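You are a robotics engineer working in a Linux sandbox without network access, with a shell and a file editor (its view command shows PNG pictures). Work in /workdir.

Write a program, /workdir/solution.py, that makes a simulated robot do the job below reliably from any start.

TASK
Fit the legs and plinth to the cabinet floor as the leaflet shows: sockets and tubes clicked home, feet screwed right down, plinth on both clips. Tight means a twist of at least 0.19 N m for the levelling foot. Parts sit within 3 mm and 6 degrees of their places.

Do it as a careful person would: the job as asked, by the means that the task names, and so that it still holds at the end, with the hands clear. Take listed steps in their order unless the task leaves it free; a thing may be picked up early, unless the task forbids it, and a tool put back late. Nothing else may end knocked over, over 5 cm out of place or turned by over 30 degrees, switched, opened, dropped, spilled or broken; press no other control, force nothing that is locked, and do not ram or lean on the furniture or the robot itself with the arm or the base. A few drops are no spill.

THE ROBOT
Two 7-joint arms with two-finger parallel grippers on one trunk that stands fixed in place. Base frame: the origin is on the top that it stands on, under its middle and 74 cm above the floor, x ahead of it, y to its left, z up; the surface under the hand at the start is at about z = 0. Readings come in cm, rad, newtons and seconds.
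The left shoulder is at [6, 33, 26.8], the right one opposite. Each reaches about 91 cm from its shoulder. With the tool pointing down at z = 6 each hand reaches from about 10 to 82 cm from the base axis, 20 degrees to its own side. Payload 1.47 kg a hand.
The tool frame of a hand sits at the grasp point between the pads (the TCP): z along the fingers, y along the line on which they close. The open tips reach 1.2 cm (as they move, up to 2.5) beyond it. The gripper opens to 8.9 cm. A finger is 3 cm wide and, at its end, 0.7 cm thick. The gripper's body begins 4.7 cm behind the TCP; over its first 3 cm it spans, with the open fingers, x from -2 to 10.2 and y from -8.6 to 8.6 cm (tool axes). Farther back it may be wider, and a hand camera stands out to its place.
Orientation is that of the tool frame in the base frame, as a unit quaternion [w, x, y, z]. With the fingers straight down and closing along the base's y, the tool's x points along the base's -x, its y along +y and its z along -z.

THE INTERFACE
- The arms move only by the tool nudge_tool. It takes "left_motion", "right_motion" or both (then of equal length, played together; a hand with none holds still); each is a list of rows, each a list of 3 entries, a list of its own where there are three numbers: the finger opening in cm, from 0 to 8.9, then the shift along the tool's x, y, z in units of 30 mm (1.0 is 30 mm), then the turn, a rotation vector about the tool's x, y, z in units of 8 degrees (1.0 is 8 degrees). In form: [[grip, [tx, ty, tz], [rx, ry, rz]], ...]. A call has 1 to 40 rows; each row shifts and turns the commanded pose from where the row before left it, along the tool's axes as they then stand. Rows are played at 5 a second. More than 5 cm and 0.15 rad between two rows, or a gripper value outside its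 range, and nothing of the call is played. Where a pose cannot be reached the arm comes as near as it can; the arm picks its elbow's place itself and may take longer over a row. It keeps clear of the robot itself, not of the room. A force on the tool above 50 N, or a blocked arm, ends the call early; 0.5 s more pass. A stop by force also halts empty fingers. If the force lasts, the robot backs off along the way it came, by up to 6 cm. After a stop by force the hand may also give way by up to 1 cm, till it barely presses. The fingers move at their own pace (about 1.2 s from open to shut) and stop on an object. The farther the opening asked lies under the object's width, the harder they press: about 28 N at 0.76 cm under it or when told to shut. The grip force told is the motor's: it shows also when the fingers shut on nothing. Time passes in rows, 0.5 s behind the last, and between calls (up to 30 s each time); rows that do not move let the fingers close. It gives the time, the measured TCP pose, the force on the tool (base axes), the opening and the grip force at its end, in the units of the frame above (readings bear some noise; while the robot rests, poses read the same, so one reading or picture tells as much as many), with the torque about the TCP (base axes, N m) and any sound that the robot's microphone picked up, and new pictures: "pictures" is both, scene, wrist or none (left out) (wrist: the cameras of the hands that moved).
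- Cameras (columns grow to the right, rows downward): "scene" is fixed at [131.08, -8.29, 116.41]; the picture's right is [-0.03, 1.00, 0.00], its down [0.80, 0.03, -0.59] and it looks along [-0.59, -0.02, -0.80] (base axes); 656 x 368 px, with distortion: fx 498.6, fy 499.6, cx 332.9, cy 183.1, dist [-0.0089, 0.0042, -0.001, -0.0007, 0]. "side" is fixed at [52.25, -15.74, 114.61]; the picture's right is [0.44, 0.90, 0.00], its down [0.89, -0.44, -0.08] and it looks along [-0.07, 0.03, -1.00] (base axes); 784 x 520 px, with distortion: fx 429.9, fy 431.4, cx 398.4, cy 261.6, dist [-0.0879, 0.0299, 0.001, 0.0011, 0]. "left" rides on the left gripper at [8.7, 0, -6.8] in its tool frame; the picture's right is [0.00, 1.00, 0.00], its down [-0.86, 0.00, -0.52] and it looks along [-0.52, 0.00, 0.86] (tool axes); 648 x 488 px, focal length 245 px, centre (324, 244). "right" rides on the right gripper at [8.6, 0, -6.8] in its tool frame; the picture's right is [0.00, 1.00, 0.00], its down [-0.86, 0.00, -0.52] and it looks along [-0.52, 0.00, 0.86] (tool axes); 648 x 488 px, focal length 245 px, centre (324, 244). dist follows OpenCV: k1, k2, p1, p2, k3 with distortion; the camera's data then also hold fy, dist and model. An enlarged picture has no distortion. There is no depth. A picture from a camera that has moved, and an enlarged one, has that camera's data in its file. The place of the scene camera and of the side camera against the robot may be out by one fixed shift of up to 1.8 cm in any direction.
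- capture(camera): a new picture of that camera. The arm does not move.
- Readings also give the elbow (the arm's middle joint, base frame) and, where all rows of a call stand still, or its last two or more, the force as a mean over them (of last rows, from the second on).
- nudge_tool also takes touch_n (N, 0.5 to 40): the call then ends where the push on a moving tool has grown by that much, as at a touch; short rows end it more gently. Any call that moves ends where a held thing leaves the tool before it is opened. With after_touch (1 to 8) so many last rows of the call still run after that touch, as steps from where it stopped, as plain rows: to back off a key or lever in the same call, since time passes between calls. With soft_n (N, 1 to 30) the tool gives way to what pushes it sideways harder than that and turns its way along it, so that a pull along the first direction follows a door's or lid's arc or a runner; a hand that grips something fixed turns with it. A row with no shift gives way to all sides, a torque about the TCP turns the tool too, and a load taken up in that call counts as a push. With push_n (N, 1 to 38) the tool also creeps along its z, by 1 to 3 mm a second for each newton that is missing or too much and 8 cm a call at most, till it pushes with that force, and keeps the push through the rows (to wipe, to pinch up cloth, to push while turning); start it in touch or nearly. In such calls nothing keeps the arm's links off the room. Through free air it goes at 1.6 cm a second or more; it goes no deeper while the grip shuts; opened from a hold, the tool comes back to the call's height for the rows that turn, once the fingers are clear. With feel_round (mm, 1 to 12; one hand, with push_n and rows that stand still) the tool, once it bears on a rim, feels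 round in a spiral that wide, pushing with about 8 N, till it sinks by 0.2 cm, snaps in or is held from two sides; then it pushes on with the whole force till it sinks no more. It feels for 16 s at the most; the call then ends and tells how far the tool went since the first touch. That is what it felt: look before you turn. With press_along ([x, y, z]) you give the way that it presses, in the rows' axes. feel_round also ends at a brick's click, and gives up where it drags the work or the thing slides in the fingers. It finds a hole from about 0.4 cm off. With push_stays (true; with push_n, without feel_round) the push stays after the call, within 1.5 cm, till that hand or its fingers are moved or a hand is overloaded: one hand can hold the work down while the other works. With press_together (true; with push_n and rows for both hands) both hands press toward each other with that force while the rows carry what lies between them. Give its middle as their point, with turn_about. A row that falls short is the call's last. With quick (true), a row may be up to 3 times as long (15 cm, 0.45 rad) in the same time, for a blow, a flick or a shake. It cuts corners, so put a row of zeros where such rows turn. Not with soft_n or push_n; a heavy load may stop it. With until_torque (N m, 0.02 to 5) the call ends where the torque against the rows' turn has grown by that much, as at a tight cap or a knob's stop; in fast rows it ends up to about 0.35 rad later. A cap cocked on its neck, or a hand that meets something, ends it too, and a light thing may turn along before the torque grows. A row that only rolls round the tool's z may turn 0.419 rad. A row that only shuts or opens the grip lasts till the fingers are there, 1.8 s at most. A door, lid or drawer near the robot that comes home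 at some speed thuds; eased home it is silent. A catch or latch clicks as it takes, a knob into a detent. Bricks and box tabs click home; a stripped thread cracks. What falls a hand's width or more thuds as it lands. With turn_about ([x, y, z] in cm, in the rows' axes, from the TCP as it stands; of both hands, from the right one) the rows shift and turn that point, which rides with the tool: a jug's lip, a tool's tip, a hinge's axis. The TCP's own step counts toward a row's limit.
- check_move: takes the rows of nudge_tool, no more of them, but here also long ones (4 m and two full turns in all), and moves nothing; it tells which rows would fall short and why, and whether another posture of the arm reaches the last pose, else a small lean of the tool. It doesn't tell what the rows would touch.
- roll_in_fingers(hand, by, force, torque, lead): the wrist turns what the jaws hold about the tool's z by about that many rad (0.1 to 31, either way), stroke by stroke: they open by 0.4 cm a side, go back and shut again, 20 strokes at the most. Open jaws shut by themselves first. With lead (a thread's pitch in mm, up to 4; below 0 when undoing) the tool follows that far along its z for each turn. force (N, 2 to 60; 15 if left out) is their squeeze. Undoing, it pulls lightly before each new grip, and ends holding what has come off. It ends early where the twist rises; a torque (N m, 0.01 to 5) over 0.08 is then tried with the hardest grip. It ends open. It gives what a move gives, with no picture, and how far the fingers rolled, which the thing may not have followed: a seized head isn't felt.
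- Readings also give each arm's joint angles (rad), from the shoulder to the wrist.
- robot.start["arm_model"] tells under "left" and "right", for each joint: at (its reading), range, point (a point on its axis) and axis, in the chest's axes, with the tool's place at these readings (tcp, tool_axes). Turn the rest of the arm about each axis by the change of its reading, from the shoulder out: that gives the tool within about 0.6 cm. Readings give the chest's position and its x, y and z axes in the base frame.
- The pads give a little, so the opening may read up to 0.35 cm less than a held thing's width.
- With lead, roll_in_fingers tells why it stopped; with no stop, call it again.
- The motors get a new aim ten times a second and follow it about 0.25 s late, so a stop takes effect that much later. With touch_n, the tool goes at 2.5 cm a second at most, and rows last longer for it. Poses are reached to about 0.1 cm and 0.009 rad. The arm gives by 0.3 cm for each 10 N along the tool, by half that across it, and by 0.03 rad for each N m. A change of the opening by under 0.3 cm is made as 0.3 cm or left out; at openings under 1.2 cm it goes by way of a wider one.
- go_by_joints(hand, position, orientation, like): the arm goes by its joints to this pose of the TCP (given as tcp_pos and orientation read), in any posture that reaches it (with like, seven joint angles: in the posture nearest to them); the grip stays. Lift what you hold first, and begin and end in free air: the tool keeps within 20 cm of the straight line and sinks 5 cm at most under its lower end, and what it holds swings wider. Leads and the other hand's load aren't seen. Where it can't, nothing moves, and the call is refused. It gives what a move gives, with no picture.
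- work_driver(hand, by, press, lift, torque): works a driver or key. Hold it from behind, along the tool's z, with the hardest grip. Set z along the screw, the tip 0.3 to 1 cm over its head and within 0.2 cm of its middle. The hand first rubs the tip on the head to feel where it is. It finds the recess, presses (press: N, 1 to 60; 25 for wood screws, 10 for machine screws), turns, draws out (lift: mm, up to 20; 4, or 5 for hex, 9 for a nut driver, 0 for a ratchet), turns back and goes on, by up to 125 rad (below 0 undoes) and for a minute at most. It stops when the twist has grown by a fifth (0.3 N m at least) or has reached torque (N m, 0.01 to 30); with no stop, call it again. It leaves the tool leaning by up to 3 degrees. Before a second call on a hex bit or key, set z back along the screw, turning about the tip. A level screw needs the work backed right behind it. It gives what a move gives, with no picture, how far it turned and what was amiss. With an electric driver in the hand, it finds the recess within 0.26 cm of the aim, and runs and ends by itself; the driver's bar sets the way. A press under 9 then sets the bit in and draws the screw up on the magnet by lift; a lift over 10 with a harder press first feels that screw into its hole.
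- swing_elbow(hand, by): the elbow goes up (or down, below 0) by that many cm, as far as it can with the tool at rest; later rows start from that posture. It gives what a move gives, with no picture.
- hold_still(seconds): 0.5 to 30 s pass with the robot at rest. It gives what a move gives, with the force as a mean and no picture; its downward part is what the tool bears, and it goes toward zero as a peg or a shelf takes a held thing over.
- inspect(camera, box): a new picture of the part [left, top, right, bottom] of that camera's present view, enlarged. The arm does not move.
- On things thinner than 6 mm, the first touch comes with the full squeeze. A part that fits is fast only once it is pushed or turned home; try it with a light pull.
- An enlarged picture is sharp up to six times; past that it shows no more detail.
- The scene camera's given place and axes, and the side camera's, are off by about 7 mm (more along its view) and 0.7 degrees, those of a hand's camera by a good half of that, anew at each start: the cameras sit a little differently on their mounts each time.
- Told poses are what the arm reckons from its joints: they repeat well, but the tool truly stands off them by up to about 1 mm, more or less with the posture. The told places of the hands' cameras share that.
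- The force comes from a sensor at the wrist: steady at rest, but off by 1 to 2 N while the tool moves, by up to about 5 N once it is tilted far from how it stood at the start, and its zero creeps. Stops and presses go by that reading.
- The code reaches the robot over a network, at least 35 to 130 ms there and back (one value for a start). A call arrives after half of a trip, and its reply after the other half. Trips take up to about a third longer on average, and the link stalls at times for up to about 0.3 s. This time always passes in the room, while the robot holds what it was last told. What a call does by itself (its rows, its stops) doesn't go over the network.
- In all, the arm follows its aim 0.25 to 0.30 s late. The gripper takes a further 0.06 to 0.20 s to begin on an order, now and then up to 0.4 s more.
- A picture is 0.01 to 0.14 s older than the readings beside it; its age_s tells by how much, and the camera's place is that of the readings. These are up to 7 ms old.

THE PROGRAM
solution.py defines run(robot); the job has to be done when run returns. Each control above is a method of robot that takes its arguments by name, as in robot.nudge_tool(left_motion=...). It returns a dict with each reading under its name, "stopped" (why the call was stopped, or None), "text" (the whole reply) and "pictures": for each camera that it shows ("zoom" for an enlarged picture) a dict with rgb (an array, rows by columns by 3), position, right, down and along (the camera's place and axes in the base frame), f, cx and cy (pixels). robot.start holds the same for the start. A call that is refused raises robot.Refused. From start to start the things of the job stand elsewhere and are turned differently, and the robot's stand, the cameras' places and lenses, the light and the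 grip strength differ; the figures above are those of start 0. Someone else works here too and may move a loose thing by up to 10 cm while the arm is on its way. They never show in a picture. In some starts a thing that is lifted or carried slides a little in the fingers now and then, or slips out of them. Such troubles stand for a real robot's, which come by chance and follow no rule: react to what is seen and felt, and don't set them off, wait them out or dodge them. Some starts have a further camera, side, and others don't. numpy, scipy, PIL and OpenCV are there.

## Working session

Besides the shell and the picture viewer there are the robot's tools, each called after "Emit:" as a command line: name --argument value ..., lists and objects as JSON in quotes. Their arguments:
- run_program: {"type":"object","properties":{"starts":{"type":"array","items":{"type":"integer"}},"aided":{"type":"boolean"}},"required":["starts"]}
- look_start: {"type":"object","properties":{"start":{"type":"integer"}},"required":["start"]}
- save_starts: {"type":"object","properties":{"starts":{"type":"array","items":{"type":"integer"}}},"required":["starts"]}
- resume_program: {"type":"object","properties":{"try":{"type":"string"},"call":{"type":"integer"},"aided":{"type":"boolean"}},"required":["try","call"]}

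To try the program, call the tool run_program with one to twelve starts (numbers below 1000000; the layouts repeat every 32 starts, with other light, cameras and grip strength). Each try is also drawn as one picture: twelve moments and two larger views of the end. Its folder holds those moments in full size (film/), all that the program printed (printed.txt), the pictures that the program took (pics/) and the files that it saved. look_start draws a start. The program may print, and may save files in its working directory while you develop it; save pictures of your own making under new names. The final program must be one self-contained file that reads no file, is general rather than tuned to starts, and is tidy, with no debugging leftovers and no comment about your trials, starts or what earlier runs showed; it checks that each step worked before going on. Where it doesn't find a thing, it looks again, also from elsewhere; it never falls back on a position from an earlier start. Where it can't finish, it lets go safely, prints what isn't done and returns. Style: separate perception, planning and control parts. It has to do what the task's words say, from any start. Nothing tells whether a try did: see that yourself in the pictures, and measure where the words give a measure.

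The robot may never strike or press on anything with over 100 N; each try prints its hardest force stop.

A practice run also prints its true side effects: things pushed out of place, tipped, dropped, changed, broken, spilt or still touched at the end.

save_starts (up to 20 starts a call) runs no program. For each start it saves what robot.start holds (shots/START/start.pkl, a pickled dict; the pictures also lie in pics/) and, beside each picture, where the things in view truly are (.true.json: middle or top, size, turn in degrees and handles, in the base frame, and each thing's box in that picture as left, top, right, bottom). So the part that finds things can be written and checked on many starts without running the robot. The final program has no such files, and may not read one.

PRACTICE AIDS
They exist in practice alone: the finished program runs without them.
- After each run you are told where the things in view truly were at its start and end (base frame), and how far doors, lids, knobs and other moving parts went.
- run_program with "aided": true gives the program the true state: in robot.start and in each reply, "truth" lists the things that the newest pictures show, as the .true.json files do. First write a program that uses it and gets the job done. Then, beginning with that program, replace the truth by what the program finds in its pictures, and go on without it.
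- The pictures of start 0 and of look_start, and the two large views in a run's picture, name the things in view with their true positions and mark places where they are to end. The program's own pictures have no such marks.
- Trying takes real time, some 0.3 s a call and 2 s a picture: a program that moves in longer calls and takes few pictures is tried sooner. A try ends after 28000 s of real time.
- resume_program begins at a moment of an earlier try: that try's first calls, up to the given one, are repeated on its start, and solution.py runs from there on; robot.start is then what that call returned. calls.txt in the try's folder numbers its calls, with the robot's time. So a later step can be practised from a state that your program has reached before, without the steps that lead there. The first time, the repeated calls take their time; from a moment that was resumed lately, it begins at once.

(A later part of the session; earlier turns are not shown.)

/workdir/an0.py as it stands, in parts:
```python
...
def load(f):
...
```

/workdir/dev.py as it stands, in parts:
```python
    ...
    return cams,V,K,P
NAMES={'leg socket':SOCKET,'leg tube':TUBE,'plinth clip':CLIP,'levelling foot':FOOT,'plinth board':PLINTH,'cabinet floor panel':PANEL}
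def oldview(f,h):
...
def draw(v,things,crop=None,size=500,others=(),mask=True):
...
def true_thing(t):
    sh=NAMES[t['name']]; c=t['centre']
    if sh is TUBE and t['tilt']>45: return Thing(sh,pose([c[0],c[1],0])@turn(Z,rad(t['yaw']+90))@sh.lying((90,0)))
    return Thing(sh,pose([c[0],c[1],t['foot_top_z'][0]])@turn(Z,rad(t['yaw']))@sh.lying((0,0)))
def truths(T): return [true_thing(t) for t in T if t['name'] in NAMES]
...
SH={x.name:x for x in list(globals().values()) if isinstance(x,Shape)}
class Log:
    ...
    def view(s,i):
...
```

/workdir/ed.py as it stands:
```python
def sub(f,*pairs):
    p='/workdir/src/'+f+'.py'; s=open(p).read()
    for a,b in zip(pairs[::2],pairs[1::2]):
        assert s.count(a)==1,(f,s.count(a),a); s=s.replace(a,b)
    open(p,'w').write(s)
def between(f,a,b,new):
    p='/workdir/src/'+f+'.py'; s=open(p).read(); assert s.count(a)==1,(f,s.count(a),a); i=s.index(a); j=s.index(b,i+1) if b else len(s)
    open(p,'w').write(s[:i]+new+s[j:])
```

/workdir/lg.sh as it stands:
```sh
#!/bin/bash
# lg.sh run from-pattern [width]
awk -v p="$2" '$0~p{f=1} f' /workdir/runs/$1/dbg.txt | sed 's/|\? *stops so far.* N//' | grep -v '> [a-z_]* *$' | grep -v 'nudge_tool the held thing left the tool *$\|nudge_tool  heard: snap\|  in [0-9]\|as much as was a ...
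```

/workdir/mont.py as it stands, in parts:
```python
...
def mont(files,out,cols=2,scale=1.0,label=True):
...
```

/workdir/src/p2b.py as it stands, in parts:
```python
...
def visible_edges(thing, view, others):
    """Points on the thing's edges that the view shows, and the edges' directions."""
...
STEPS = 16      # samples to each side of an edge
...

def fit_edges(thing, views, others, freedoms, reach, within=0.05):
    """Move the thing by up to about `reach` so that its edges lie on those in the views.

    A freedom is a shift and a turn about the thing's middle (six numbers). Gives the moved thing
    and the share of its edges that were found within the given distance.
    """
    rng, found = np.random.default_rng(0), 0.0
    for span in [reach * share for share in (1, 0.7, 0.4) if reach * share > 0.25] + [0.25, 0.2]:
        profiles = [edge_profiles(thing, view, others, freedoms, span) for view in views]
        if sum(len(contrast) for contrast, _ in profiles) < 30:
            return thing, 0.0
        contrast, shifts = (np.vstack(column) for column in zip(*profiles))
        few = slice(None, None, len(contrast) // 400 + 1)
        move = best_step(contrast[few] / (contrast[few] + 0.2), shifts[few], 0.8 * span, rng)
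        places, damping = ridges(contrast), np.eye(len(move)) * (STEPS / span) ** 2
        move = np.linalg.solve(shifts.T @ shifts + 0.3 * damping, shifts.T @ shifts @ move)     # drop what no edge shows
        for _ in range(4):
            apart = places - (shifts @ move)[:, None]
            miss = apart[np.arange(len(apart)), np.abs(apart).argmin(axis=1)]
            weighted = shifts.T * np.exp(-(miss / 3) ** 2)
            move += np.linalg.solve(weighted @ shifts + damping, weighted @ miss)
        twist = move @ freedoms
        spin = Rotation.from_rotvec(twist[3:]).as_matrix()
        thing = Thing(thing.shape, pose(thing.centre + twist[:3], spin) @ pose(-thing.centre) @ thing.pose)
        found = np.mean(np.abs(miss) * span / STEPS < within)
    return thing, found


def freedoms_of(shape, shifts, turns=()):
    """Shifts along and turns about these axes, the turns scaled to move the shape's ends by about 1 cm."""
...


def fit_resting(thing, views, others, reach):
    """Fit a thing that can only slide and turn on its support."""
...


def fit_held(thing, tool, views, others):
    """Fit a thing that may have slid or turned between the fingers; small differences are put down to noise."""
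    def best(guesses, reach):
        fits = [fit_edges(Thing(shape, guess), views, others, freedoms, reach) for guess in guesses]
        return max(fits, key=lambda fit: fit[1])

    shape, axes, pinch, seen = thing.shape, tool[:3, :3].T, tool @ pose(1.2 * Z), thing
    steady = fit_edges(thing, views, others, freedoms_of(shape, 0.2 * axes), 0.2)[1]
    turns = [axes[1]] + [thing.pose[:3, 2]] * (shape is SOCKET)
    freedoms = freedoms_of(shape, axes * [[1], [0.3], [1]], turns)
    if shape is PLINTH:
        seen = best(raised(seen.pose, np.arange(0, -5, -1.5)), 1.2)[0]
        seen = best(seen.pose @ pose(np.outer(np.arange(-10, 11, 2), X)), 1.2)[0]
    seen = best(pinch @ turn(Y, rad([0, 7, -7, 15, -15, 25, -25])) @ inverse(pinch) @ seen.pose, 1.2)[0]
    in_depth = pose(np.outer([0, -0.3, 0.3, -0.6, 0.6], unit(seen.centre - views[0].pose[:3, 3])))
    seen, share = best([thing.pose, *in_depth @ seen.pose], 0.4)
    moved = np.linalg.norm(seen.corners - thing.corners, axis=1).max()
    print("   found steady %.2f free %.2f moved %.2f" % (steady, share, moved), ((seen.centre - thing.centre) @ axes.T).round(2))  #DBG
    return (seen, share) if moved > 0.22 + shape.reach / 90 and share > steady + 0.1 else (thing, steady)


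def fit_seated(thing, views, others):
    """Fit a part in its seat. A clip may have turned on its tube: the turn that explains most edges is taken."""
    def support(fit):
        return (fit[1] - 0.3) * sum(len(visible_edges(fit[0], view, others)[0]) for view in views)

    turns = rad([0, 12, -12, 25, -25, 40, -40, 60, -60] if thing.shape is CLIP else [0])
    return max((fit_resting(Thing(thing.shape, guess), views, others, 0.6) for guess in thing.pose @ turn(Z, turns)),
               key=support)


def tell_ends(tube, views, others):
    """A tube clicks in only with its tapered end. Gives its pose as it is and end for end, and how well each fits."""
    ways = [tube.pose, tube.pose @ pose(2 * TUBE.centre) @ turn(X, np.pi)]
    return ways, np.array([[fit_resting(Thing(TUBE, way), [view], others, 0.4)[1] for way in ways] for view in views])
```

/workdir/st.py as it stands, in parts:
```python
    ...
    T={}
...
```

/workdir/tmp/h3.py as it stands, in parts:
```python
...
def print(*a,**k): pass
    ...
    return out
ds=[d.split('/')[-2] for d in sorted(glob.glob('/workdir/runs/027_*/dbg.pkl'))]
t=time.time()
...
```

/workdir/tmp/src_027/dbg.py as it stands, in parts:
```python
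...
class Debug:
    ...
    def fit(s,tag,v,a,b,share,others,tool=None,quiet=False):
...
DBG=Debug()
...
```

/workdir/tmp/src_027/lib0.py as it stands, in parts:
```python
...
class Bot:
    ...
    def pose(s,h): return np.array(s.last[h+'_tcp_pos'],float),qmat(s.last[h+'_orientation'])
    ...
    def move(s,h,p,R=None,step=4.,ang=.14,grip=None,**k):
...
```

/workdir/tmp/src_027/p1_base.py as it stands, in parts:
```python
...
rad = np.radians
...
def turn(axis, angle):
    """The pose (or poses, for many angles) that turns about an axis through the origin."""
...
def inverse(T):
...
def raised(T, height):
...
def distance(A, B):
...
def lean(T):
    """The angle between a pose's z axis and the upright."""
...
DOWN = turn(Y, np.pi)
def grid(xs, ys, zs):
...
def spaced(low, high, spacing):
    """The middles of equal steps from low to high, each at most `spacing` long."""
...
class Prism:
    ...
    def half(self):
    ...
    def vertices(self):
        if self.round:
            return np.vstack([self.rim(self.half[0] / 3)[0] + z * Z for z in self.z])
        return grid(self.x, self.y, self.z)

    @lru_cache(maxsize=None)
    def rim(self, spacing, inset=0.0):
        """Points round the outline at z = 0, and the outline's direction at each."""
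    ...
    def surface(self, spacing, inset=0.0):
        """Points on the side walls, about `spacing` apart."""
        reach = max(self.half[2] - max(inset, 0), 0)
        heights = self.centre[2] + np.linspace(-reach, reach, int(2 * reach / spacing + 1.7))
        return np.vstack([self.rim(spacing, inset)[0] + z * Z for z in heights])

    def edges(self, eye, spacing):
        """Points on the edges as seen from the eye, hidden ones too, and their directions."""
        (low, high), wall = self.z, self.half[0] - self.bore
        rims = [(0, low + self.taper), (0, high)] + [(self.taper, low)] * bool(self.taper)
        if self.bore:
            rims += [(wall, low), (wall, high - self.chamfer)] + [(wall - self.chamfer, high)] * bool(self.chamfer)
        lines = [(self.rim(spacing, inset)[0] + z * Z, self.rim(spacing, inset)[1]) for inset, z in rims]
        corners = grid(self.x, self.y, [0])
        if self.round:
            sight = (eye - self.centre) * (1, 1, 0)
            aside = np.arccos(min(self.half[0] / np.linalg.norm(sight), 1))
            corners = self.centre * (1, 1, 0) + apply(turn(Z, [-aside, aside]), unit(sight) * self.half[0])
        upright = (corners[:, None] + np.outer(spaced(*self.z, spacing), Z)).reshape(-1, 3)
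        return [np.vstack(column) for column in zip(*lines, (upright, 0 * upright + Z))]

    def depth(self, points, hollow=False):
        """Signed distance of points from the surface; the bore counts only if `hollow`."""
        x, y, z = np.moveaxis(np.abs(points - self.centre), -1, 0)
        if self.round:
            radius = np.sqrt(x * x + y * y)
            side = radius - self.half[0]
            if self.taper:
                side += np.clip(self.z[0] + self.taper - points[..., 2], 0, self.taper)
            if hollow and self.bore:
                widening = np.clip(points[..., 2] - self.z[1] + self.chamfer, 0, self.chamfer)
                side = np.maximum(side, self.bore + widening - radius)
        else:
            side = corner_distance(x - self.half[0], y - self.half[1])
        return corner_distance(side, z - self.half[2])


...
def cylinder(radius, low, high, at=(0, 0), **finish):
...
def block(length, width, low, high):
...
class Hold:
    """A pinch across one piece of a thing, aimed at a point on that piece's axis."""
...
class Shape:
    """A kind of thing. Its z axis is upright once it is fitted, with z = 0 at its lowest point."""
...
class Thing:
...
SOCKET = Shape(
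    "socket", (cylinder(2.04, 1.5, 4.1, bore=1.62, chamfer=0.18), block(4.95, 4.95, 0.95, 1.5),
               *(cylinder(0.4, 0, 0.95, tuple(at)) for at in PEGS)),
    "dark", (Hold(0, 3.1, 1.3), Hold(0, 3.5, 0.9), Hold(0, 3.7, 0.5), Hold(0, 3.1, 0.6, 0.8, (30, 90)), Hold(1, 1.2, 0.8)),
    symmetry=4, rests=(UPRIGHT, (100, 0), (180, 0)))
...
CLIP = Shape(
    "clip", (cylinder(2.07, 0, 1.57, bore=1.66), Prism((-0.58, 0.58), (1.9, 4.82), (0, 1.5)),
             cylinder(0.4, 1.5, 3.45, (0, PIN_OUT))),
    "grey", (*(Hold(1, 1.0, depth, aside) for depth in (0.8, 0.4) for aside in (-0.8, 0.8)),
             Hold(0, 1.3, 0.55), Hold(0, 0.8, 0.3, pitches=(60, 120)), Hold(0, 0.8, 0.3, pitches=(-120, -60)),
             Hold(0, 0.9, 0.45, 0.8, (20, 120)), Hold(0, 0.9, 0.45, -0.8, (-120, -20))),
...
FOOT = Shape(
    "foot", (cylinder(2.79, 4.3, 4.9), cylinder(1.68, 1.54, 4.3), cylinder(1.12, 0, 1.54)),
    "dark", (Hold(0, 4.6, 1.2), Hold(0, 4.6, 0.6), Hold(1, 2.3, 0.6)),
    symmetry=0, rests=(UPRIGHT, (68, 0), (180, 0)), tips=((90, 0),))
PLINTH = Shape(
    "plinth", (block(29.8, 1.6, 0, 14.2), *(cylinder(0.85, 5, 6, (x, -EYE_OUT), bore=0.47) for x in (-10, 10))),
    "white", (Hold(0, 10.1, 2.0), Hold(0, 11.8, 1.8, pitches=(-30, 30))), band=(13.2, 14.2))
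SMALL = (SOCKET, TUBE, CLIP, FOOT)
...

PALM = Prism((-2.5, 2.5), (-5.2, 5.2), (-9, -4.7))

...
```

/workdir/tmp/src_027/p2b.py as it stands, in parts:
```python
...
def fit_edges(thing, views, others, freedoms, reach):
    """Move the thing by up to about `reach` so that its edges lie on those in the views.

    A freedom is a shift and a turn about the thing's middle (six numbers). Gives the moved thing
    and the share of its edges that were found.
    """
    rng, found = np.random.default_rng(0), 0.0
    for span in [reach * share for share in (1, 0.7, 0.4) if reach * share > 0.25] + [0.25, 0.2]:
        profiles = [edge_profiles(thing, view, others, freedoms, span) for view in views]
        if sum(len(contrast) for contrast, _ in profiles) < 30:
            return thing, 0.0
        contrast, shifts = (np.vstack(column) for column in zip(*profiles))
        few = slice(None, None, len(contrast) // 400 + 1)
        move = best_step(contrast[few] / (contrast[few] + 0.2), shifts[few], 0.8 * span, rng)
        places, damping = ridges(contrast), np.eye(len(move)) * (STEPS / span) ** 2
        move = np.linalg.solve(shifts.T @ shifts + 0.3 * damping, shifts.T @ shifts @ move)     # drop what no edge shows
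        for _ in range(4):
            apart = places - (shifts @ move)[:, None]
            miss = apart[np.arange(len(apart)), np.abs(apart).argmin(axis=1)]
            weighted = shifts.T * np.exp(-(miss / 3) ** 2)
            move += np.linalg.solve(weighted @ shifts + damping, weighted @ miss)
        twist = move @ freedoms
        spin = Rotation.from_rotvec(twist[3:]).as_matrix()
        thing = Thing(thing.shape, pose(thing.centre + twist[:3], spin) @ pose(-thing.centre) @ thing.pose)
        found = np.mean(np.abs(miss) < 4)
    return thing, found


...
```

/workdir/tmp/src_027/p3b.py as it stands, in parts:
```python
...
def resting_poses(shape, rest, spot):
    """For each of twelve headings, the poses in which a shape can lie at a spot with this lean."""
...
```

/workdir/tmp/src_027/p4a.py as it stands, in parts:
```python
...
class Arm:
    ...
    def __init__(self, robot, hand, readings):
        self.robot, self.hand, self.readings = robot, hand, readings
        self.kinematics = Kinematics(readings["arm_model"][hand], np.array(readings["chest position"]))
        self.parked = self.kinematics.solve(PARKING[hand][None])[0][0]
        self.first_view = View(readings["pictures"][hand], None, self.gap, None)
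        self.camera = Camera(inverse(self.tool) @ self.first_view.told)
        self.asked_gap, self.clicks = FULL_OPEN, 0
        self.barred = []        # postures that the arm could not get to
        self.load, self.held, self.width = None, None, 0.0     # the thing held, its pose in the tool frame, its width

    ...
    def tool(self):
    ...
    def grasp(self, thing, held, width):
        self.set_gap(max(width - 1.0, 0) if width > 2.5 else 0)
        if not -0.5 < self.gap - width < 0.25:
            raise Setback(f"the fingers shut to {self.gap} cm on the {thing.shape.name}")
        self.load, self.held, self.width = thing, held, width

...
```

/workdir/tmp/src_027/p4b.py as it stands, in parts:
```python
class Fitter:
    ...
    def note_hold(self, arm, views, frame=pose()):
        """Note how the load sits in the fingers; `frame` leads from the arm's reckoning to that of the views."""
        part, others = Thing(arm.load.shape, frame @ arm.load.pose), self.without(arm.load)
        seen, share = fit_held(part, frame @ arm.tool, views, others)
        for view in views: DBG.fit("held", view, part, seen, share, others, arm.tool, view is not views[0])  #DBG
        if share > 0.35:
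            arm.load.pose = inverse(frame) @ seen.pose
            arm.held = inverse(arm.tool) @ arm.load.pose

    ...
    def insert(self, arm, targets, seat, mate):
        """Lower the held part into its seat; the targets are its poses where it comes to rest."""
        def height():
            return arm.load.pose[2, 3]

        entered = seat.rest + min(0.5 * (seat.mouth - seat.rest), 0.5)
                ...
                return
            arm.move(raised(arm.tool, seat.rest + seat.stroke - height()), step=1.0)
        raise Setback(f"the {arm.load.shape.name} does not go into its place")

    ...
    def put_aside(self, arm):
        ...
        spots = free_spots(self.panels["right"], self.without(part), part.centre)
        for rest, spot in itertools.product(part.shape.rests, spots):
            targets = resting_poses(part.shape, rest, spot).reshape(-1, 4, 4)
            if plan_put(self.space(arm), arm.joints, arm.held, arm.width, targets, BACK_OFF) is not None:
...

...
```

View /workdir/tmp/m.png

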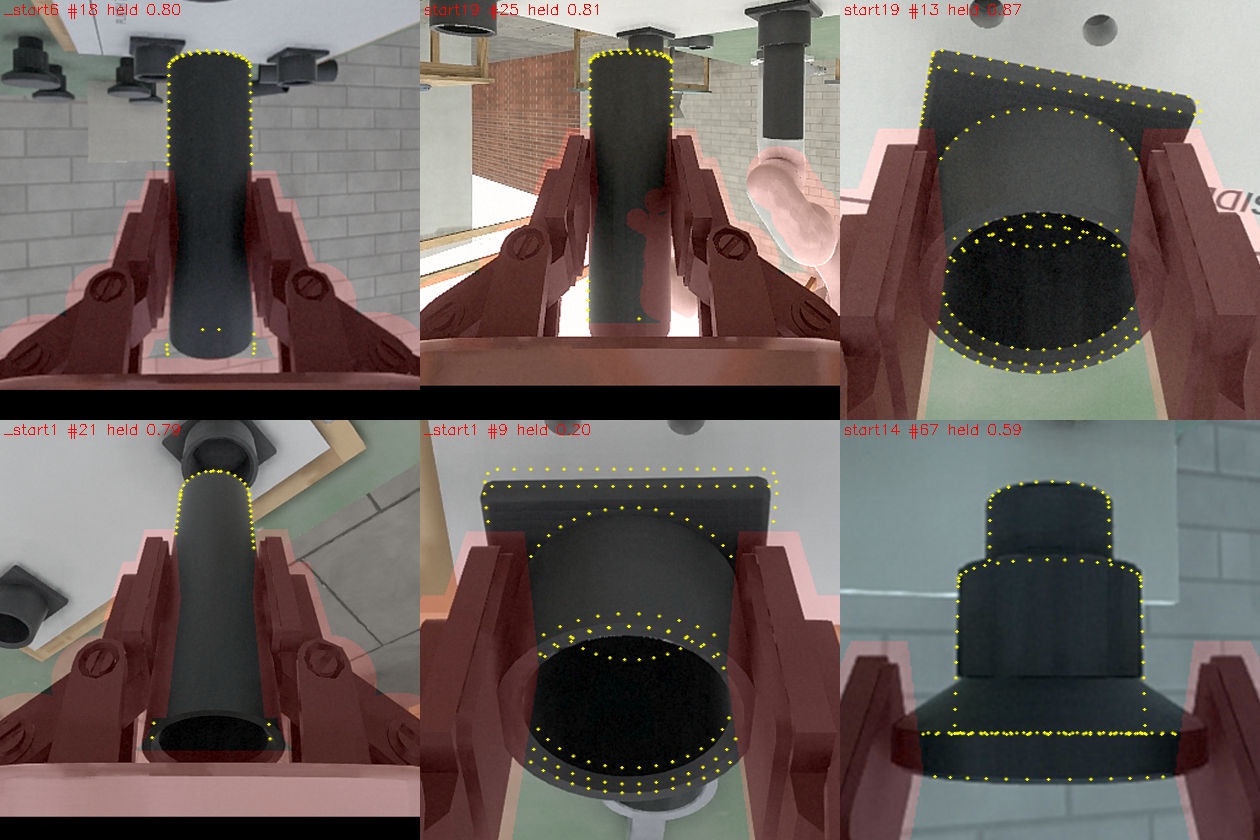

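```bash
cd /workdir && python3 - <<'EOF'
from ed import *
sub('p1_base','''            return np.vstack([self.rim(self.half[0] / 3)[0] + z * Z for z in self.z])
        return grid(self.x, self.y, self.z)
''','''            return np.vstack([self.rim(self.half[0] / 3, self.narrowing(z))[0] + z * Z for z in self.z])
        return grid(self.x, self.y, self.z)

    def narrowing(self, z):
        return np.clip(self.z[0] + self.taper - z, 0, self.taper)
''','self.rim(spacing, inset)[0] + z * Z for z in heights])','self.rim(spacing, inset + self.narrowing(z))[0] + z * Z for z in heights])',
'np.outer(spaced(*self.z, spacing), Z)','np.outer(spaced(low + self.taper, high, spacing), Z)',
'side += np.clip(self.z[0] + self.taper - points[..., 2], 0, self.taper)','side += self.narrowing(points[..., 2])',
'''(cylinder(2.79, 4.3, 4.9), cylinder(1.68, 1.54, 4.3), cylinder(1.12, 0, 1.54)),
    "dark", (Hold(0, 4.6, 1.2), Hold(0, 4.6, 0.6), Hold(1, 2.3, 0.6)),''','''(cylinder(2.79, 4.3, 4.9), cylinder(1.68, 1.54, 3.2), cylinder(1.12, 0, 1.54),
             cylinder(2.78, 3.2, 4.3, taper=1.1)),
    "dark", (Hold(0, 4.6, 1.2), Hold(0, 4.6, 0.6), Hold(1, 2.2, 0.6, 0.8), Hold(1, 2.2, 0.6, -0.8)),''',
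'(-9, -4.7))','(-9, -5.0))')
sub('p2b','''def fit_held(thing''','''def support(fit, views, others):
    """How many edge points speak for a fit, less some for those that were not found."""
    return (fit[1] - 0.35) * sum(len(visible_edges(fit[0], view, others)[0]) for view in views)


def fit_held(thing''','''    def support(fit):
        return (fit[1] - 0.3) * sum(len(visible_edges(fit[0], view, others)[0]) for view in views)

''','','''               key=support)''','''               key=lambda fit: support(fit, views, others))''')
EOF
cat > tmp/v1.py <<'EOF'
import os
E=lambda k,d:float(os.environ.get(k,d))
W=E('W',.1); PEN=E('PEN',.1); LAM=E('LAM',0); TH=E('TH',.03); B=E('B',.4); SL=E('SL',1)
def fit_held(thing, tool, views, others):
    def moved(seen):
        return np.linalg.norm(seen.corners - thing.corners, axis=1).max()
    def count(t): return sum(len(visible_edges(t, view, others)[0]) for view in views)
    def merit(fit):
        return (fit[1]-B)*count(fit[0])/max(n0,60) - PEN * np.sqrt(moved(fit[0]))
    def best(guesses, reach):
        return max((fit_edges(Thing(shape, guess), views, others, freedoms, reach, W) for guess in guesses), key=merit)
    shape, axes, pinch, seen = thing.shape, tool[:3, :3].T, tool @ pose(1.2 * Z), thing
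    n0=count(thing)
    steady = fit_edges(thing, views, others, freedoms_of(shape, 0.3 * axes), 0.2, W)
    turns = [axes[1]] + [thing.pose[:3, 2]] * (shape is SOCKET)
    freedoms = freedoms_of(shape, axes * [[1], [0.3], [1]])
    slid = best(pinch @ pose([(0,0,0),(1,0,1),(-1,0,-1)]) @ inverse(pinch) @ seen.pose, 1.2)[0] if SL else thing
    freedoms = freedoms_of(shape, axes * [[1], [0.3], [1]], turns)
    seen = best(pinch @ turn(Y, rad([0, 7, -7, 15, -15, 25, -25])) @ inverse(pinch) @ seen.pose, 1.2)[0]
    seen, share = best([thing.pose, seen.pose, slid.pose], 0.4)
    return (seen, share) if moved(seen) > 0.22 + shape.reach / 90 and merit((seen, share)) > merit(steady) + TH else (thing, steady[1])
EOF
for e in "W=.08 PEN=.1 TH=.05" "W=.05 PEN=.15 TH=.05" "W=.06 PEN=.2 B=.5"; do echo $e; env $e OMP_NUM_THREADS=1 timeout 560 python3 tmp/h3.py tmp/v1.py 2>&1| grep -v '^real\|^time' | tail -4; done
```

```text
W=.08 PEN=.1 TH=.05
steady | socket 0/1/38 0.01 0.3 | tube 1/1/36 0.06 0.8 | clip 1/2/12 0.11 0.5 | foot 0/1/15 0.00 0.5
slide | socket 1/5/38 0.15 1.2 | tube 3/4/36 0.32 2.5 | clip 1/3/12 0.24 1.2 | foot 1/4/15 0.15 2.0
pivot | socket 0/6/38 0.14 1.4 | tube 3/9/36 0.29 3.2 | clip 1/2/12 0.15 2.8 | foot 2/6/15 0.24 3.4
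steady bad: [('1', 21), ('1', 50), ('11', 1), ('14', 67), ('15', 40)]
W=.05 PEN=.15 TH=.05
steady | socket 0/1/38 0.00 0.3 | tube 0/0/36 0.00 0.2 | clip 0/1/12 0.05 0.4 | foot 0/2/15 0.02 0.5
slide | socket 0/3/38 0.14 1.0 | tube 2/3/36 0.26 2.1 | clip 2/4/12 0.35 1.9 | foot 0/2/15 0.14 0.9
pivot | socket 0/8/38 0.13 1.7 | tube 3/9/36 0.28 3.1 | clip 3/4/12 0.17 4.6 | foot 1/2/15 0.21 1.7
steady bad: [('1', 50), ('11', 1), ('13', 68), ('14', 67)]
W=.06 PEN=.2 B=.5
steady | socket 0/1/38 0.02 0.3 | tube 0/0/36 0.00 0.2 | clip 0/1/12 0.05 0.4 | foot 0/2/15 0.02 0.5
slide | socket 0/4/38 0.14 1.2 | tube 2/3/36 0.26 2.1 | clip 2/4/12 0.36 1.2 | foot 2/3/15 0.24 1.3
pivot | socket 0/7/38 0.13 1.6 | tube 2/8/36 0.19 2.6 | clip 3/4/12 0.18 4.6 | foot 2/3/15 0.21 2.3
steady bad: [('1', 50), ('11', 1), ('13', 68), ('14', 67)]
```

```bash
cd /workdir && sed -i 's|return (fit\[1\]-B)\*count(fit\[0\])/max(n0,60)|return (fit[1]-B)*min(count(fit[0])/max(n0,70),1)|' tmp/v1.py && for e in "W=.06 PEN=.12 TH=.06 B=.3" "W=.08 PEN=.1 TH=.06 B=.2" "W=.08 PEN=.1 TH=.06 B=.2 SL=0"; do echo $e; env $e OMP_NUM_THREADS=1 timeout 560 python3 tmp/h3.py tmp/v1.py 2>&1| grep -v '^real\|^time' | tail -4;  python3 - <<'EOF'
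import pickle
R=pickle.load(open('/workdir/tmp/h3.pkl','rb'))
print(' '.join('%s-%s:%s#%d(%.1f,%d,%.2f)'%(r[0][0],r[1][:2],r[2][9:],r[3],r[4],r[5],r[6]) for r in R if r[0] in('slide','pivot') and (r[4]>.6 or r[5]>7)))
EOF
done
```

```text
W=.06 PEN=.12 TH=.06 B=.3
steady | socket 0/1/38 0.01 0.3 | tube 0/0/36 0.00 0.2 | clip 0/1/12 0.05 0.4 | foot 0/1/15 0.00 0.5
slide | socket 0/4/38 0.14 1.1 | tube 2/3/36 0.26 2.1 | clip 2/4/12 0.36 1.2 | foot 2/3/15 0.24 1.3
pivot | socket 0/5/38 0.13 1.5 | tube 2/9/36 0.19 2.6 | clip 2/3/12 0.17 3.7 | foot 2/3/15 0.21 2.3
steady bad: [('1', 50), ('11', 1), ('14', 67)]
s-tu:1#21(3.1,22,0.80) p-tu:1#31(0.3,9,0.72) s-fo:1#64(0.1,10,0.75) p-fo:1#64(0.1,10,0.75) s-tu:11#37(2.1,23,0.79) p-tu:11#37(2.1,23,0.76) s-cl:14#44(1.5,1,0.59) p-cl:14#44(0.3,11,0.77) s-fo:14#67(1.3,0,0.50) p-fo:14#67(1.1,16,0.53) s-cl:15#40(1.1,2,0.00) p-cl:15#40(0.6,16,0.00)
W=.08 PEN=.1 TH=.06 B=.2
steady | socket 0/0/38 0.01 0.2 | tube 0/0/36 0.00 0.2 | clip 1/2/12 0.11 0.5 | foot 0/1/15 0.00 0.5
slide | socket 1/4/38 0.16 1.7 | tube 1/2/36 0.18 1.5 | clip 2/4/12 0.36 1.2 | foot 2/3/15 0.23 1.2
pivot | socket 0/5/38 0.14 1.4 | tube 2/8/36 0.25 2.9 | clip 3/4/12 0.30 3.7 | foot 2/5/15 0.31 3.3
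steady bad: [('1', 50), ('14', 67), ('15', 40)]
s-fo:1#64(0.1,10,0.78) s-tu:11#37(2.1,23,0.83) p-tu:11#37(2.1,23,0.81) s-so:13#6(1.2,26,0.85) s-cl:14#44(1.5,1,0.72) p-cl:14#44(0.3,11,0.83) s-fo:14#67(1.3,0,0.55) p-fo:14#67(1.5,17,0.52) s-cl:15#40(1.1,2,0.00) p-cl:15#40(0.6,16,0.00) p-fo:19#57(1.3,14,0.67) p-cl:6#49(1.4,6,0.92) p-tu:7#18(1.9,22,0.82)
W=.08 PEN=.1 TH=.06 B=.2 SL=0
steady | socket 0/0/38 0.01 0.2 | tube 0/0/36 0.00 0.2 | clip 1/2/12 0.11 0.5 | foot 0/1/15 0.00 0.5
slide | socket 1/4/38 0.17 1.7 | tube 3/6/36 0.25 2.4 | clip 2/4/12 0.36 1.2 | foot 2/5/15 0.26 1.5
pivot | socket 0/5/38 0.14 1.4 | tube 2/8/36 0.25 2.9 | clip 3/4/12 0.30 3.7 | foot 2/4/15 0.39 3.9
steady bad: [('1', 50), ('14', 67), ('15', 40)]
s-tu:1#17(2.2,23,0.73) s-fo:1#64(0.1,10,0.78) s-tu:11#17(0.9,4,0.63) s-tu:11#37(2.1,23,0.83) p-tu:11#37(2.1,23,0.81) s-so:13#6(1.2,26,0.85) s-cl:14#44(1.5,1,0.72) p-cl:14#44(0.3,11,0.83) s-fo:14#67(1.3,0,0.55) p-fo:14#67(1.5,17,0.52) s-cl:15#40(1.1,2,0.00) p-cl:15#40(0.6,16,0.00) p-fo:19#57(2.4,27,0.71) p-cl:6#49(1.4,6,0.92) p-tu:7#18(1.9,22,0.82)
```

```bash
cd /workdir && python3 - <<'EOF'
from ed import *
sub('p2b','reach, within=0.05):','reach):','and the share of its edges that were found within the given distance.','and the share of its edges that were found.',
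 'found = np.mean(np.abs(miss) * span / STEPS < within)','found = np.mean(np.abs(miss) < 4)')
between('p2b','def support(','def tell_ends','''def edge_count(thing, views, others):
    return sum(len(visible_edges(thing, view, others)[0]) for view in views)


def fit_held(thing, tool, views, others):
    """Fit a thing that may have slid or turned between the fingers. A move has to show clearly to be believed."""
    def moved(seen):
        return np.linalg.norm(seen.corners - thing.corners, axis=1).max()

    def merit(fit):
        in_sight = min(edge_count(fit[0], views, others) / max(expected, 70), 1)
        return (fit[1] - 0.3) * in_sight - 0.13 * np.sqrt(min(moved(fit[0]), 3)) / len(views) ** 2

    def best(guesses, reach, turns=()):
        freedoms = freedoms_of(shape, axes * [[1], [0.3], [1]], turns)
        return max((fit_edges(Thing(shape, guess), views, others, freedoms, reach) for guess in guesses), key=merit)

    shape, axes, pinch, start = thing.shape, tool[:3, :3].T, tool @ pose(1.2 * Z), thing.pose
    expected, pivots = edge_count(thing, views, others), [axes[1]] + [thing.pose[:3, 2]] * (shape is SOCKET)
    if expected < 38:
        return thing, 0.0
    steady = fit_edges(thing, views, others, freedoms_of(shape, 0.3 * axes), 0.2)
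    if shape is PLINTH:
        start = best(raised(start, np.arange(0, -5, -1.5)), 1.2, pivots)[0].pose
        start = best(start @ pose(np.outer(np.arange(-10, 11, 2), X)), 1.2, pivots)[0].pose
    slid = best(pinch @ pose(np.outer([0, 1, -1], X + Z)) @ inverse(pinch) @ start, 1.2)[0]
    turned = best(pinch @ turn(Y, rad([0, 7, -7, 15, -15, 25, -25])) @ inverse(pinch) @ start, 1.2, pivots)[0]
    free = best([thing.pose, slid.pose, turned.pose], 0.4, pivots)
    print("   found steady %.2f free %.2f moved %.2f" % (steady[1], free[1], moved(free[0])), ((free[0].centre - thing.centre) @ axes.T).round(2))  #DBG
    return free if moved(free[0]) > 0.22 + shape.reach / 90 and merit(free) > merit(steady) + 0.06 else (thing, steady[1])


def fit_seated(thing, views, others):
    """Fit a part in its seat. A clip may have turned on its tube: the turn that explains most edges is taken."""
    turns = rad([0, 12, -12, 25, -25, 40, -40, 60, -60] if thing.shape is CLIP else [0])
    return max((fit_resting(Thing(thing.shape, guess), views, others, 0.6) for guess in thing.pose @ turn(Z, turns)),
               key=lambda fit: (fit[1] - 0.3) * edge_count(fit[0], views, others))


''')
EOF
OMP_NUM_THREADS=1 timeout 560 python3 tmp/h3.py 2>&1 | tail -6
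cat > tmp/h4.py <<'EOF'
exec(open('/workdir/dev.py').read())
for d in ['027_start1','027_start13','027_start14','027_start19']:
    L=Log(d); F=[i for i,f in enumerate(L.fits) if f['tag']=='held' and f['a'][0]=='plinth']
    G={}
    for i in F: G.setdefault(L.fits[i]['a'][1].tobytes(),[]).append(i)
    for g in G.values():
        V=[L.fit(i)[0] for i in g]; v,a,b,O=L.fit(g[0])
        tool=a.pose@pose([0,0,10.1])@DOWN
        x=[x for x in v.truth if 'board' in x['name']]
        rng=np.random.default_rng(g[0])
        with contextlib.redirect_stdout(io.StringIO()):
            s,sh=fit_held(a,tool,V,O)
            p=Thing(PLINTH,a.pose@pose([rng.uniform(-3,3),0,rng.uniform(0,3)])@turn(Y,rad(rng.normal()*3)))
            s2,sh2=fit_held(p,tool,V,O)
        print(d,g,'old',(b.centre-a.centre).round(2),'new',(s.centre-a.centre).round(2),'%.2f'%sh,'pert',(s2.centre-a.centre).round(2),'%.1f'%np.degrees(lean(s2.pose)))
EOF
python3 tmp/h4.py; for s in 1 13 14 19; do ./lg.sh 027_start$s 'CHECKPOINT plinth' 130 | grep -v 'meas\|found'| sed 's/(Hold(piece=\([0-9]\).*))/p\1/' ; done | head -70; grep -h "leant" runs/027*/dbg.txt | cut -c1-200
```

```text
time 81
steady | socket 0/1/38 0.00 0.3 | tube 0/0/36 0.00 0.2 | clip 0/0/12 0.02 0.4 | foot 0/2/15 0.02 0.5
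slide | socket 0/1/38 0.13 0.9 | tube 1/3/36 0.18 1.5 | clip 3/4/12 0.38 1.9 | foot 1/2/15 0.23 0.6
pivot | socket 0/8/38 0.13 1.7 | tube 1/6/36 0.17 2.2 | clip 3/4/12 0.17 4.6 | foot 1/2/15 0.21 1.7
real: tube 0#23 1.0/13 -> 0.7/2 ; tube 0#25 0.2/5 -> 0.2/0 ; tube 1#23 0.7/11 -> 0.7/0 ; tube 1#25 0.7/8 -> 0.7/0 ; tube 1#27 0.2/1 -> 0.2/0 ; foot 1#68 0.3/0 -> 0.3/0 ; foot 13#53 0.2/0 -> 0.2/0 ; clip 14#38 0.2/5 -> 0.1/5 ; socket 15#1 0.2/0 -> 0.2/0 ; socket 15#15 0.1/2 -> 0.1/0 ; tube 15#19 0.1/0 -> 0.1/0 ; tube 19#27 0.4/5 -> 0.4/0 ; socket 6#2 0.6/0 -> 0.2/0 ; tube 6#20 0.4/5 -> 0.1/3 ; tube 6#22 0.4/5 -> 0.1/4 ; tube 6#24 0.3/5 -> 0.3/0 ; tube 7#25 0.1/3 -> 0.1/0
steady bad: [('11', 1), ('13', 68), ('14', 67)]
027_start1 [79, 80] old [0. 0. 0.] new [0. 0. 0.] 0.86 pert [ 0.16 -0.06  0.05] 0.0
027_start1 [82, 83] old [0. 0. 0.] new [0. 0. 0.] 0.79 pert [ 0.04 -0.11 -0.24] 0.4
027_start1 [85, 86] old [0. 0. 0.] new [0. 0. 0.] 0.85 pert [ 0.08 -0.07 -0.2 ] 0.4
027_start13 [79, 80] old [0. 0. 0.] new [0. 0. 0.] 0.86 pert [ 0.08 -0.15  0.06] 0.4
027_start13 [82, 83] old [0. 0. 0.] new [0. 0. 0.] 0.83 pert [ 0.02 -0.07  0.03] 0.1
027_start13 [85, 86] old [0. 0. 0.] new [ 0.01 -0.09  0.09] 0.91 pert [ 0.01 -0.09  0.09] 1.1
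027_start14 [78, 79] old [0. 0. 0.] new [0. 0. 0.] 0.90 pert [0.07 0.08 0.03] 0.3
027_start14 [81, 82] old [0. 0. 0.] new [0. 0. 0.] 0.82 pert [-0.07  0.1   0.07] 0.3
027_start14 [84, 85] old [0. 0. 0.] new [0. 0. 0.] 0.82 pert [-0.09  0.08  0.07] 0.2
027_start19 [76, 77] old [0. 0. 0.] new [0. 0. 0.] 0.86 pert [0.14 0.06 0.06] 0.3
027_start19 [79, 80] old [0. 0. 0.] new [0. 0. 0.] 0.82 pert [-0.07 -0.03  0.06] 0.1
027_start19 [82, 83] old [0. 0. 0.] new [0. 0. 0.] 0.71 pert [-0.16  0.02  0.1 ] 0.1
560 t981 CHECKPOINT plinth
573 t1003 take plinth [72.8 -36.8 7.5] right p0, '1.00 1.50') [0
576 t1008 pre #77 0.92 [-0.01 0.05 -0.] [0. 0. -0.] true[0.04 0.07 0.] tilt 0
586 t1031 legs #78 0.60 [-0.1 0.05 0.07] [0. 0. 0.] 
586 t1031 held #79 0.86 [0. 0. 0.] [0. 0. 0.] true[0.03 0.01 0.13] tilt 0
589 t1041 carried 0.302 [1.5]
591 t1048 carried -0.033 [1.5]
593 t1061 carried 0.318 [1.5]
600 t1072 legs #81 0.59 [-0.04 -0. 0.06] [0. 0. 0.] 
600 t1072 held #82 0.73 [0. 0. 0.] [0. 0. 0.] true[-0.04 -0.1 -0.2] tilt 0
608 t1088 legs #84 0.60 [-0.01 0. 0.02] [0. 0. 0.] 
608 t1088 held #85 0.83 [0. 0. 0.] [0. 0. 0.] true[0.04 -0.04 -0.17] tilt 0
613 t1100 enter 2.72 False
635 t1128 pin-eye [[-0.02, 0.12, 3.2], [-0.12, -0.01, 3.2]]
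635 t1128 END 328 MB
625 t1105 CHECKPOINT plinth
638 t1126 take plinth [69.2 -40.3 7.5] right p0, '1.00 1.50') [0
641 t1130 pre #77 0.88 [0.02 -0.02 -0.] [0. 0. -0.1] true[0.06 0.03 0.] tilt 0
650 t1148 legs #78 0.78 [-0.06 -0.04 0.11] [0. 0. 0.] 
650 t1148 held #79 0.87 [0. 0. 0.] [0. 0. 0.] true[-0.06 0.1 0.22] tilt 0
653 t1159 carried 0.267 [1.5]
655 t1166 carried -0.056 [1.5]
657 t1179 carried 0.311 [1.5]
664 t1192 legs #81 0.65 [0.01 0.03 0.01] [0. 0. 0.] 
664 t1192 held #82 0.84 [0. 0. 0.] [0. 0. 0.] true[0.03 -0.08 0.05] tilt 1
672 t1207 legs #84 0.62 [0.01 0. 0.03] [0. 0. 0.] 
672 t1207 held #85 0.63 [0. 0. 0.] [0. 0. 0.] true[-0.05 -0.09 0.11] tilt 1
677 t1217 enter 2.69 False
699 t1242 pin-eye [[0.06, 0.08, 3.2], [0.06, 0.03, 3.2]]
699 t1242 END 477 MB
610 t1084 CHECKPOINT plinth
623 t1105 take plinth [69.3 -40.3 7.5] right p0, '1.00 1.50') [0
626 t1113 pre #76 0.93 [0. -0.02 0.] [0. 0. -0.] true[0.04 0.05 0.] tilt 0
635 t1130 legs #77 0.71 [-0.06 0.04 0.07] [0. 0. 0.] 
635 t1130 held #78 0.90 [0. 0. 0.] [0. 0. 0.] true[0.06 0.17 0.08] tilt 0
638 t1141 carried 0.291 [1.5]
640 t1148 carried -0.054 [1.5]
642 t1161 carried 0.318 [1.5]
649 t1174 legs #80 0.65 [-0.02 0.01 0.04] [0. 0. 0.] 
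649 t1174 held #81 0.84 [0. 0. 0.] [0. 0. 0.] true[-0.12 0.08 -0.01] tilt 0
657 t1191 legs #83 0.63 [-0.04 -0.02 0.07] [0. 0. 0.] 
657 t1191 held #84 0.82 [0. 0. 0.] [0. 0. 0.] true[-0.03 0.06 0.08] tilt 0
662 t1201 enter 2.74 False
684 t1229 pin-eye [[0.05, 0.03, 3.2], [0.03, -0.04, 3.2]]
684 t1229 END 326 MB
519 t934 CHECKPOINT plinth
532 t954 take clip [42.2 -23.4 6.7] right p2, '0.79 0.79') [8. 
536 t959 pre #70 0.65 [0.01 0.01 0.] [0. 0. -0.3] true[-0.1 0.04 0.18] tilt 0
551 t978 take plinth [69.2 -40.3 7.5] right p0, '1.00 1.50') [0.
554 t984 pre #74 0.90 [0.02 -0.03 0.] [0. 0. -0.] true[0.06 0.03 0.] tilt 0
563 t1002 legs #75 0.73 [-0.08 -0.01 0.09] [0. 0. 0.] 
563 t1002 held #76 0.86 [0. 0. 0.] [0. 0. 0.] true[0.1 0.15 0.09] tilt 1
566 t1014 carried 0.271 [1.5]
568 t1020 carried -0.056 [1.5]
570 t1034 carried 0.318 [1.5]
577 t1045 legs #78 0.60 [-0.01 0.08 0.01] [0. 0. 0.] 
577 t1045 held #79 0.81 [0. 0. 0.] [0. 0. 0.] true[-0.17 -0.01 0.] tilt 1
585 t1060 legs #81 0.63 [-0.05 0.05 0.05] [0. 0. 0.] 
585 t1060 held #82 0.70 [0. 0. 0.] [0. 0. 0.] true[-0.23 0.04 0.05] tilt 1
590 t1070 enter 2.73 False
612 t1096 pin-eye [[-0.01, 0.08, 3.2], [-0.12, 0.04, 3.2]]
612 t1096 END 312 MB
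```

```bash
cd /workdir && python3 - <<'EOF'
from ed import *
sub('p2b','''def fit_held(thing, tool, views, others):
    """Fit a thing that may have slid or turned between the fingers. A move has to show clearly to be believed."""''',
'''def fit_held(thing, tool, views, others, knocked=False):
    """Fit a thing that may have slid or turned between the fingers.

    Unless the thing has been knocked, a move has to show clearly to be believed.
    """''','''- 0.13 * np.sqrt(min(moved(fit[0]), 3)) / len(views) ** 2''','''- (0.04 if knocked or len(views) > 1 else 0.13) * np.sqrt(min(moved(fit[0]), 3))''')
sub('p4a','''        self.barred = []  ''','''        self.knocked = False    # whether the load has met something since it was taken
        self.barred = []  ''','self.load, self.held, self.width = thing, held, width','self.load, self.held, self.width, self.knocked = thing, held, width, False')
sub('p4b','fit_held(part, frame @ arm.tool, views, others)','fit_held(part, frame @ arm.tool, views, others, arm.knocked)',
'''                return
            arm.move(raised(arm.tool, seat.rest''','''                return
            arm.knocked = True
            arm.move(raised(arm.tool, seat.rest''',
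'''        for rest, spot in itertools.product(part.shape.rests, spots):
            targets = resting_poses(part.shape, rest, spot).reshape(-1, 4, 4)''','''        for gap, rest, spot in itertools.product((0, 0.7, 1.5, 3), part.shape.rests, spots):    # fingertips may stand out
            targets = resting_poses(part.shape, rest, spot + gap * Z).reshape(-1, 4, 4)''')
EOF
cat > tmp/s3.py <<'EOF'
exec(open('/workdir/dev.py').read())
for d in sorted(glob.glob('/workdir/runs/027_*/dbg.pkl')):
    d=d.split('/')[-2]; L=Log(d); seen=set()
    for k,n in enumerate(L.d['notes']):
        if not n['views']: continue
        T={}
        for i in n['views']:
            for x in L.d['views'][i]['truth'] or []:
                if x['name'] in NAMES and NAMES[x['name']] in SMALL: T[tuple(np.round(x['centre'],1))]=x
        K=[Thing(SH[a],b) for a,b in n['things']]
        W=[(c,x) for c,x in T.items() if np.abs(np.subtract(c,n['middle']))[:2].max()<24 and not any(t.shape is NAMES[x['name']] and np.linalg.norm(t.centre-c)<1 for t in K)]
        W=[(c,x) for c,x in W if c not in seen and (x['tilt']>3 and not(x['name']=='leg tube' and x['tilt']==90) or x['foot_top_z'][0]>.5)]; seen|={c for c,x in W}
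        if W: print(d[9:],k,n['call'],n['views'],[(x['name'].split()[1],np.round(c,1).tolist(),x['tilt']) for c,x in W])
EOF
python3 tmp/s3.py; grep -h -A3 SABOTAGE runs/027_start{11,16}/dbg.txt | cut -c1-120 | grep -v '   >' | head -40
```

```text
11 2 389 [96, 97, 98, 99, 100] [('clip', [38.2, 13.7, 2.6], 13)]
11 3 426 [108, 109, 110, 111, 112] [('clip', [38.4, 13.9, 2.6], 13)]
11 4 464 [120, 121, 122, 123, 124] [('clip', [38.2, 14.2, 2.6], 12), ('clip', [39.2, 8.7, 4.1], 15)]
11 5 491 [131, 132, 133, 134, 135] [('foot', [60.4, -25.2, 2.0], 68)]
13 3 520 [110, 111, 112, 113, 114] [('foot', [58.8, -58.2, 2.5], 180)]
13 4 586 [120, 121, 122, 123, 124] [('foot', [49.8, -45.8, 2.0], 68)]
14 0 120 [35, 36, 37, 38, 39] [('socket', [31.0, 7.6, 2.3], 101)]
14 3 534 [123, 124, 125, 126, 127] [('foot', [36.0, -11.5, 3.8], 68)]
15 1 135 [42, 43, 44, 45, 46] [('socket', [32.5, 14.7, 2.3], 101)]
15 2 326 [79, 80, 81, 82, 83] [('tube', [60.9, -4.7, 7.7], 0)]
16 0 104 [33, 34, 35, 36, 37] [('socket', [41.5, -11.4, 3.9], 0)]
16 3 336 [86, 87, 88, 89, 90] [('tube', [37.4, 1.1, 3.4], 90)]
16 4 407 [100, 101, 102, 103, 104] [('clip', [32.6, 1.5, 3.7], 0)]
6 0 77 [30, 31, 32, 33, 34] [('socket', [37.9, 16.2, 2.8], 0)]
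7 0 191 [54, 55, 56, 57, 58] [('tube', [54.3, -5.7, 7.0], 0)]
198 t290 SABOTAGE tube [ 62.5 -14.8   7.9]
199 t292 Trying again: the tube has left the fingers.
210 t304 world 10 missing [] views 62
222 t322  ends [ 74. -22.   2.] [[0.9, 0.7], [0.91, 0.78], [0.95, 0.84]]
--
376 t578 SABOTAGE clip [38.4 13.9 11.9]
377 t580 Trying again: the clip has left the fingers.
389 t596    found clip [38.3 13.6  3.5] 0 0.44
389 t596    found clip [40.5 12.   3.5] 0 0.38
--
414 t644 SABOTAGE clip [35.3  6.8 19.8]
415 t647 Trying again: the clip has left the fingers.
426 t661    found clip [38.4 13.7  3.5] 0 0.45
--
452 t713 SABOTAGE clip [40.1  9.1 13.4]
453 t716 Trying again: the clip has left the fingers.
464 t730    found clip [40.4 10.2  2.8] 160 0.39
--
92 t175 SABOTAGE socket [ 41.5 -11.4   6.9]
93 t179 Trying again: the socket has left the fingers.
104 t193 world 14 missing [] views 38
104 t193 take socket [ 41.5 -11.5   3.8] right (Hold(piece=1, height=1.2, depth=0.8, aside=0.0, pitches=(-180, 180)), '0
--
166 t304 SABOTAGE socket [22.2  4.4  9.5]
167 t306 Trying again: the socket has left the fingers.
179 t323 world 12 missing [] views 52
179 t323 take socket [21.3  5.5  2.1] left (Hold(piece=0, height=3.1, depth=1.3, aside=0.0, pitches=(-180, 180)), '1.00 
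--
324 t555 SABOTAGE tube [49.7 -8.3 17.8]
325 t557 Trying again: the tube has left the fingers.
336 t570 world 8 missing [] views 91
--
394 t677 SABOTAGE clip [33.1 -1.9 17.7]
395 t679 Trying again: the clip has left the fingers.
407 t695 world 6 missing ['clip'] views 105
413 t707   meas #41 0.22 [0.39 0.07 0.  ] [  0.    0.  -29.9] true[-9.35 17.7  -3.02] tilt 0
```

```bash
cd /workdir && cat > tmp/s4.py <<'EOF'
exec(open('/workdir/dev.py').read())
ims=[]
for d,vs,c in [('027_start11',[120,121,122,123,124],(38.7,11.5,3)),('027_start16',[100,101,102,103,104],(32.6,1.5,3))]:
    L=Log(d)
    for i in vs:
        v=L.view(i); ims.append(draw(v,[],Thing(Shape('x',(block(10,10,0,1),)),pose(c)),280))
mont(ims,'/workdir/tmp/m.png',5,1)
EOF
python3 tmp/s4.py
```

```text
(no output)
```

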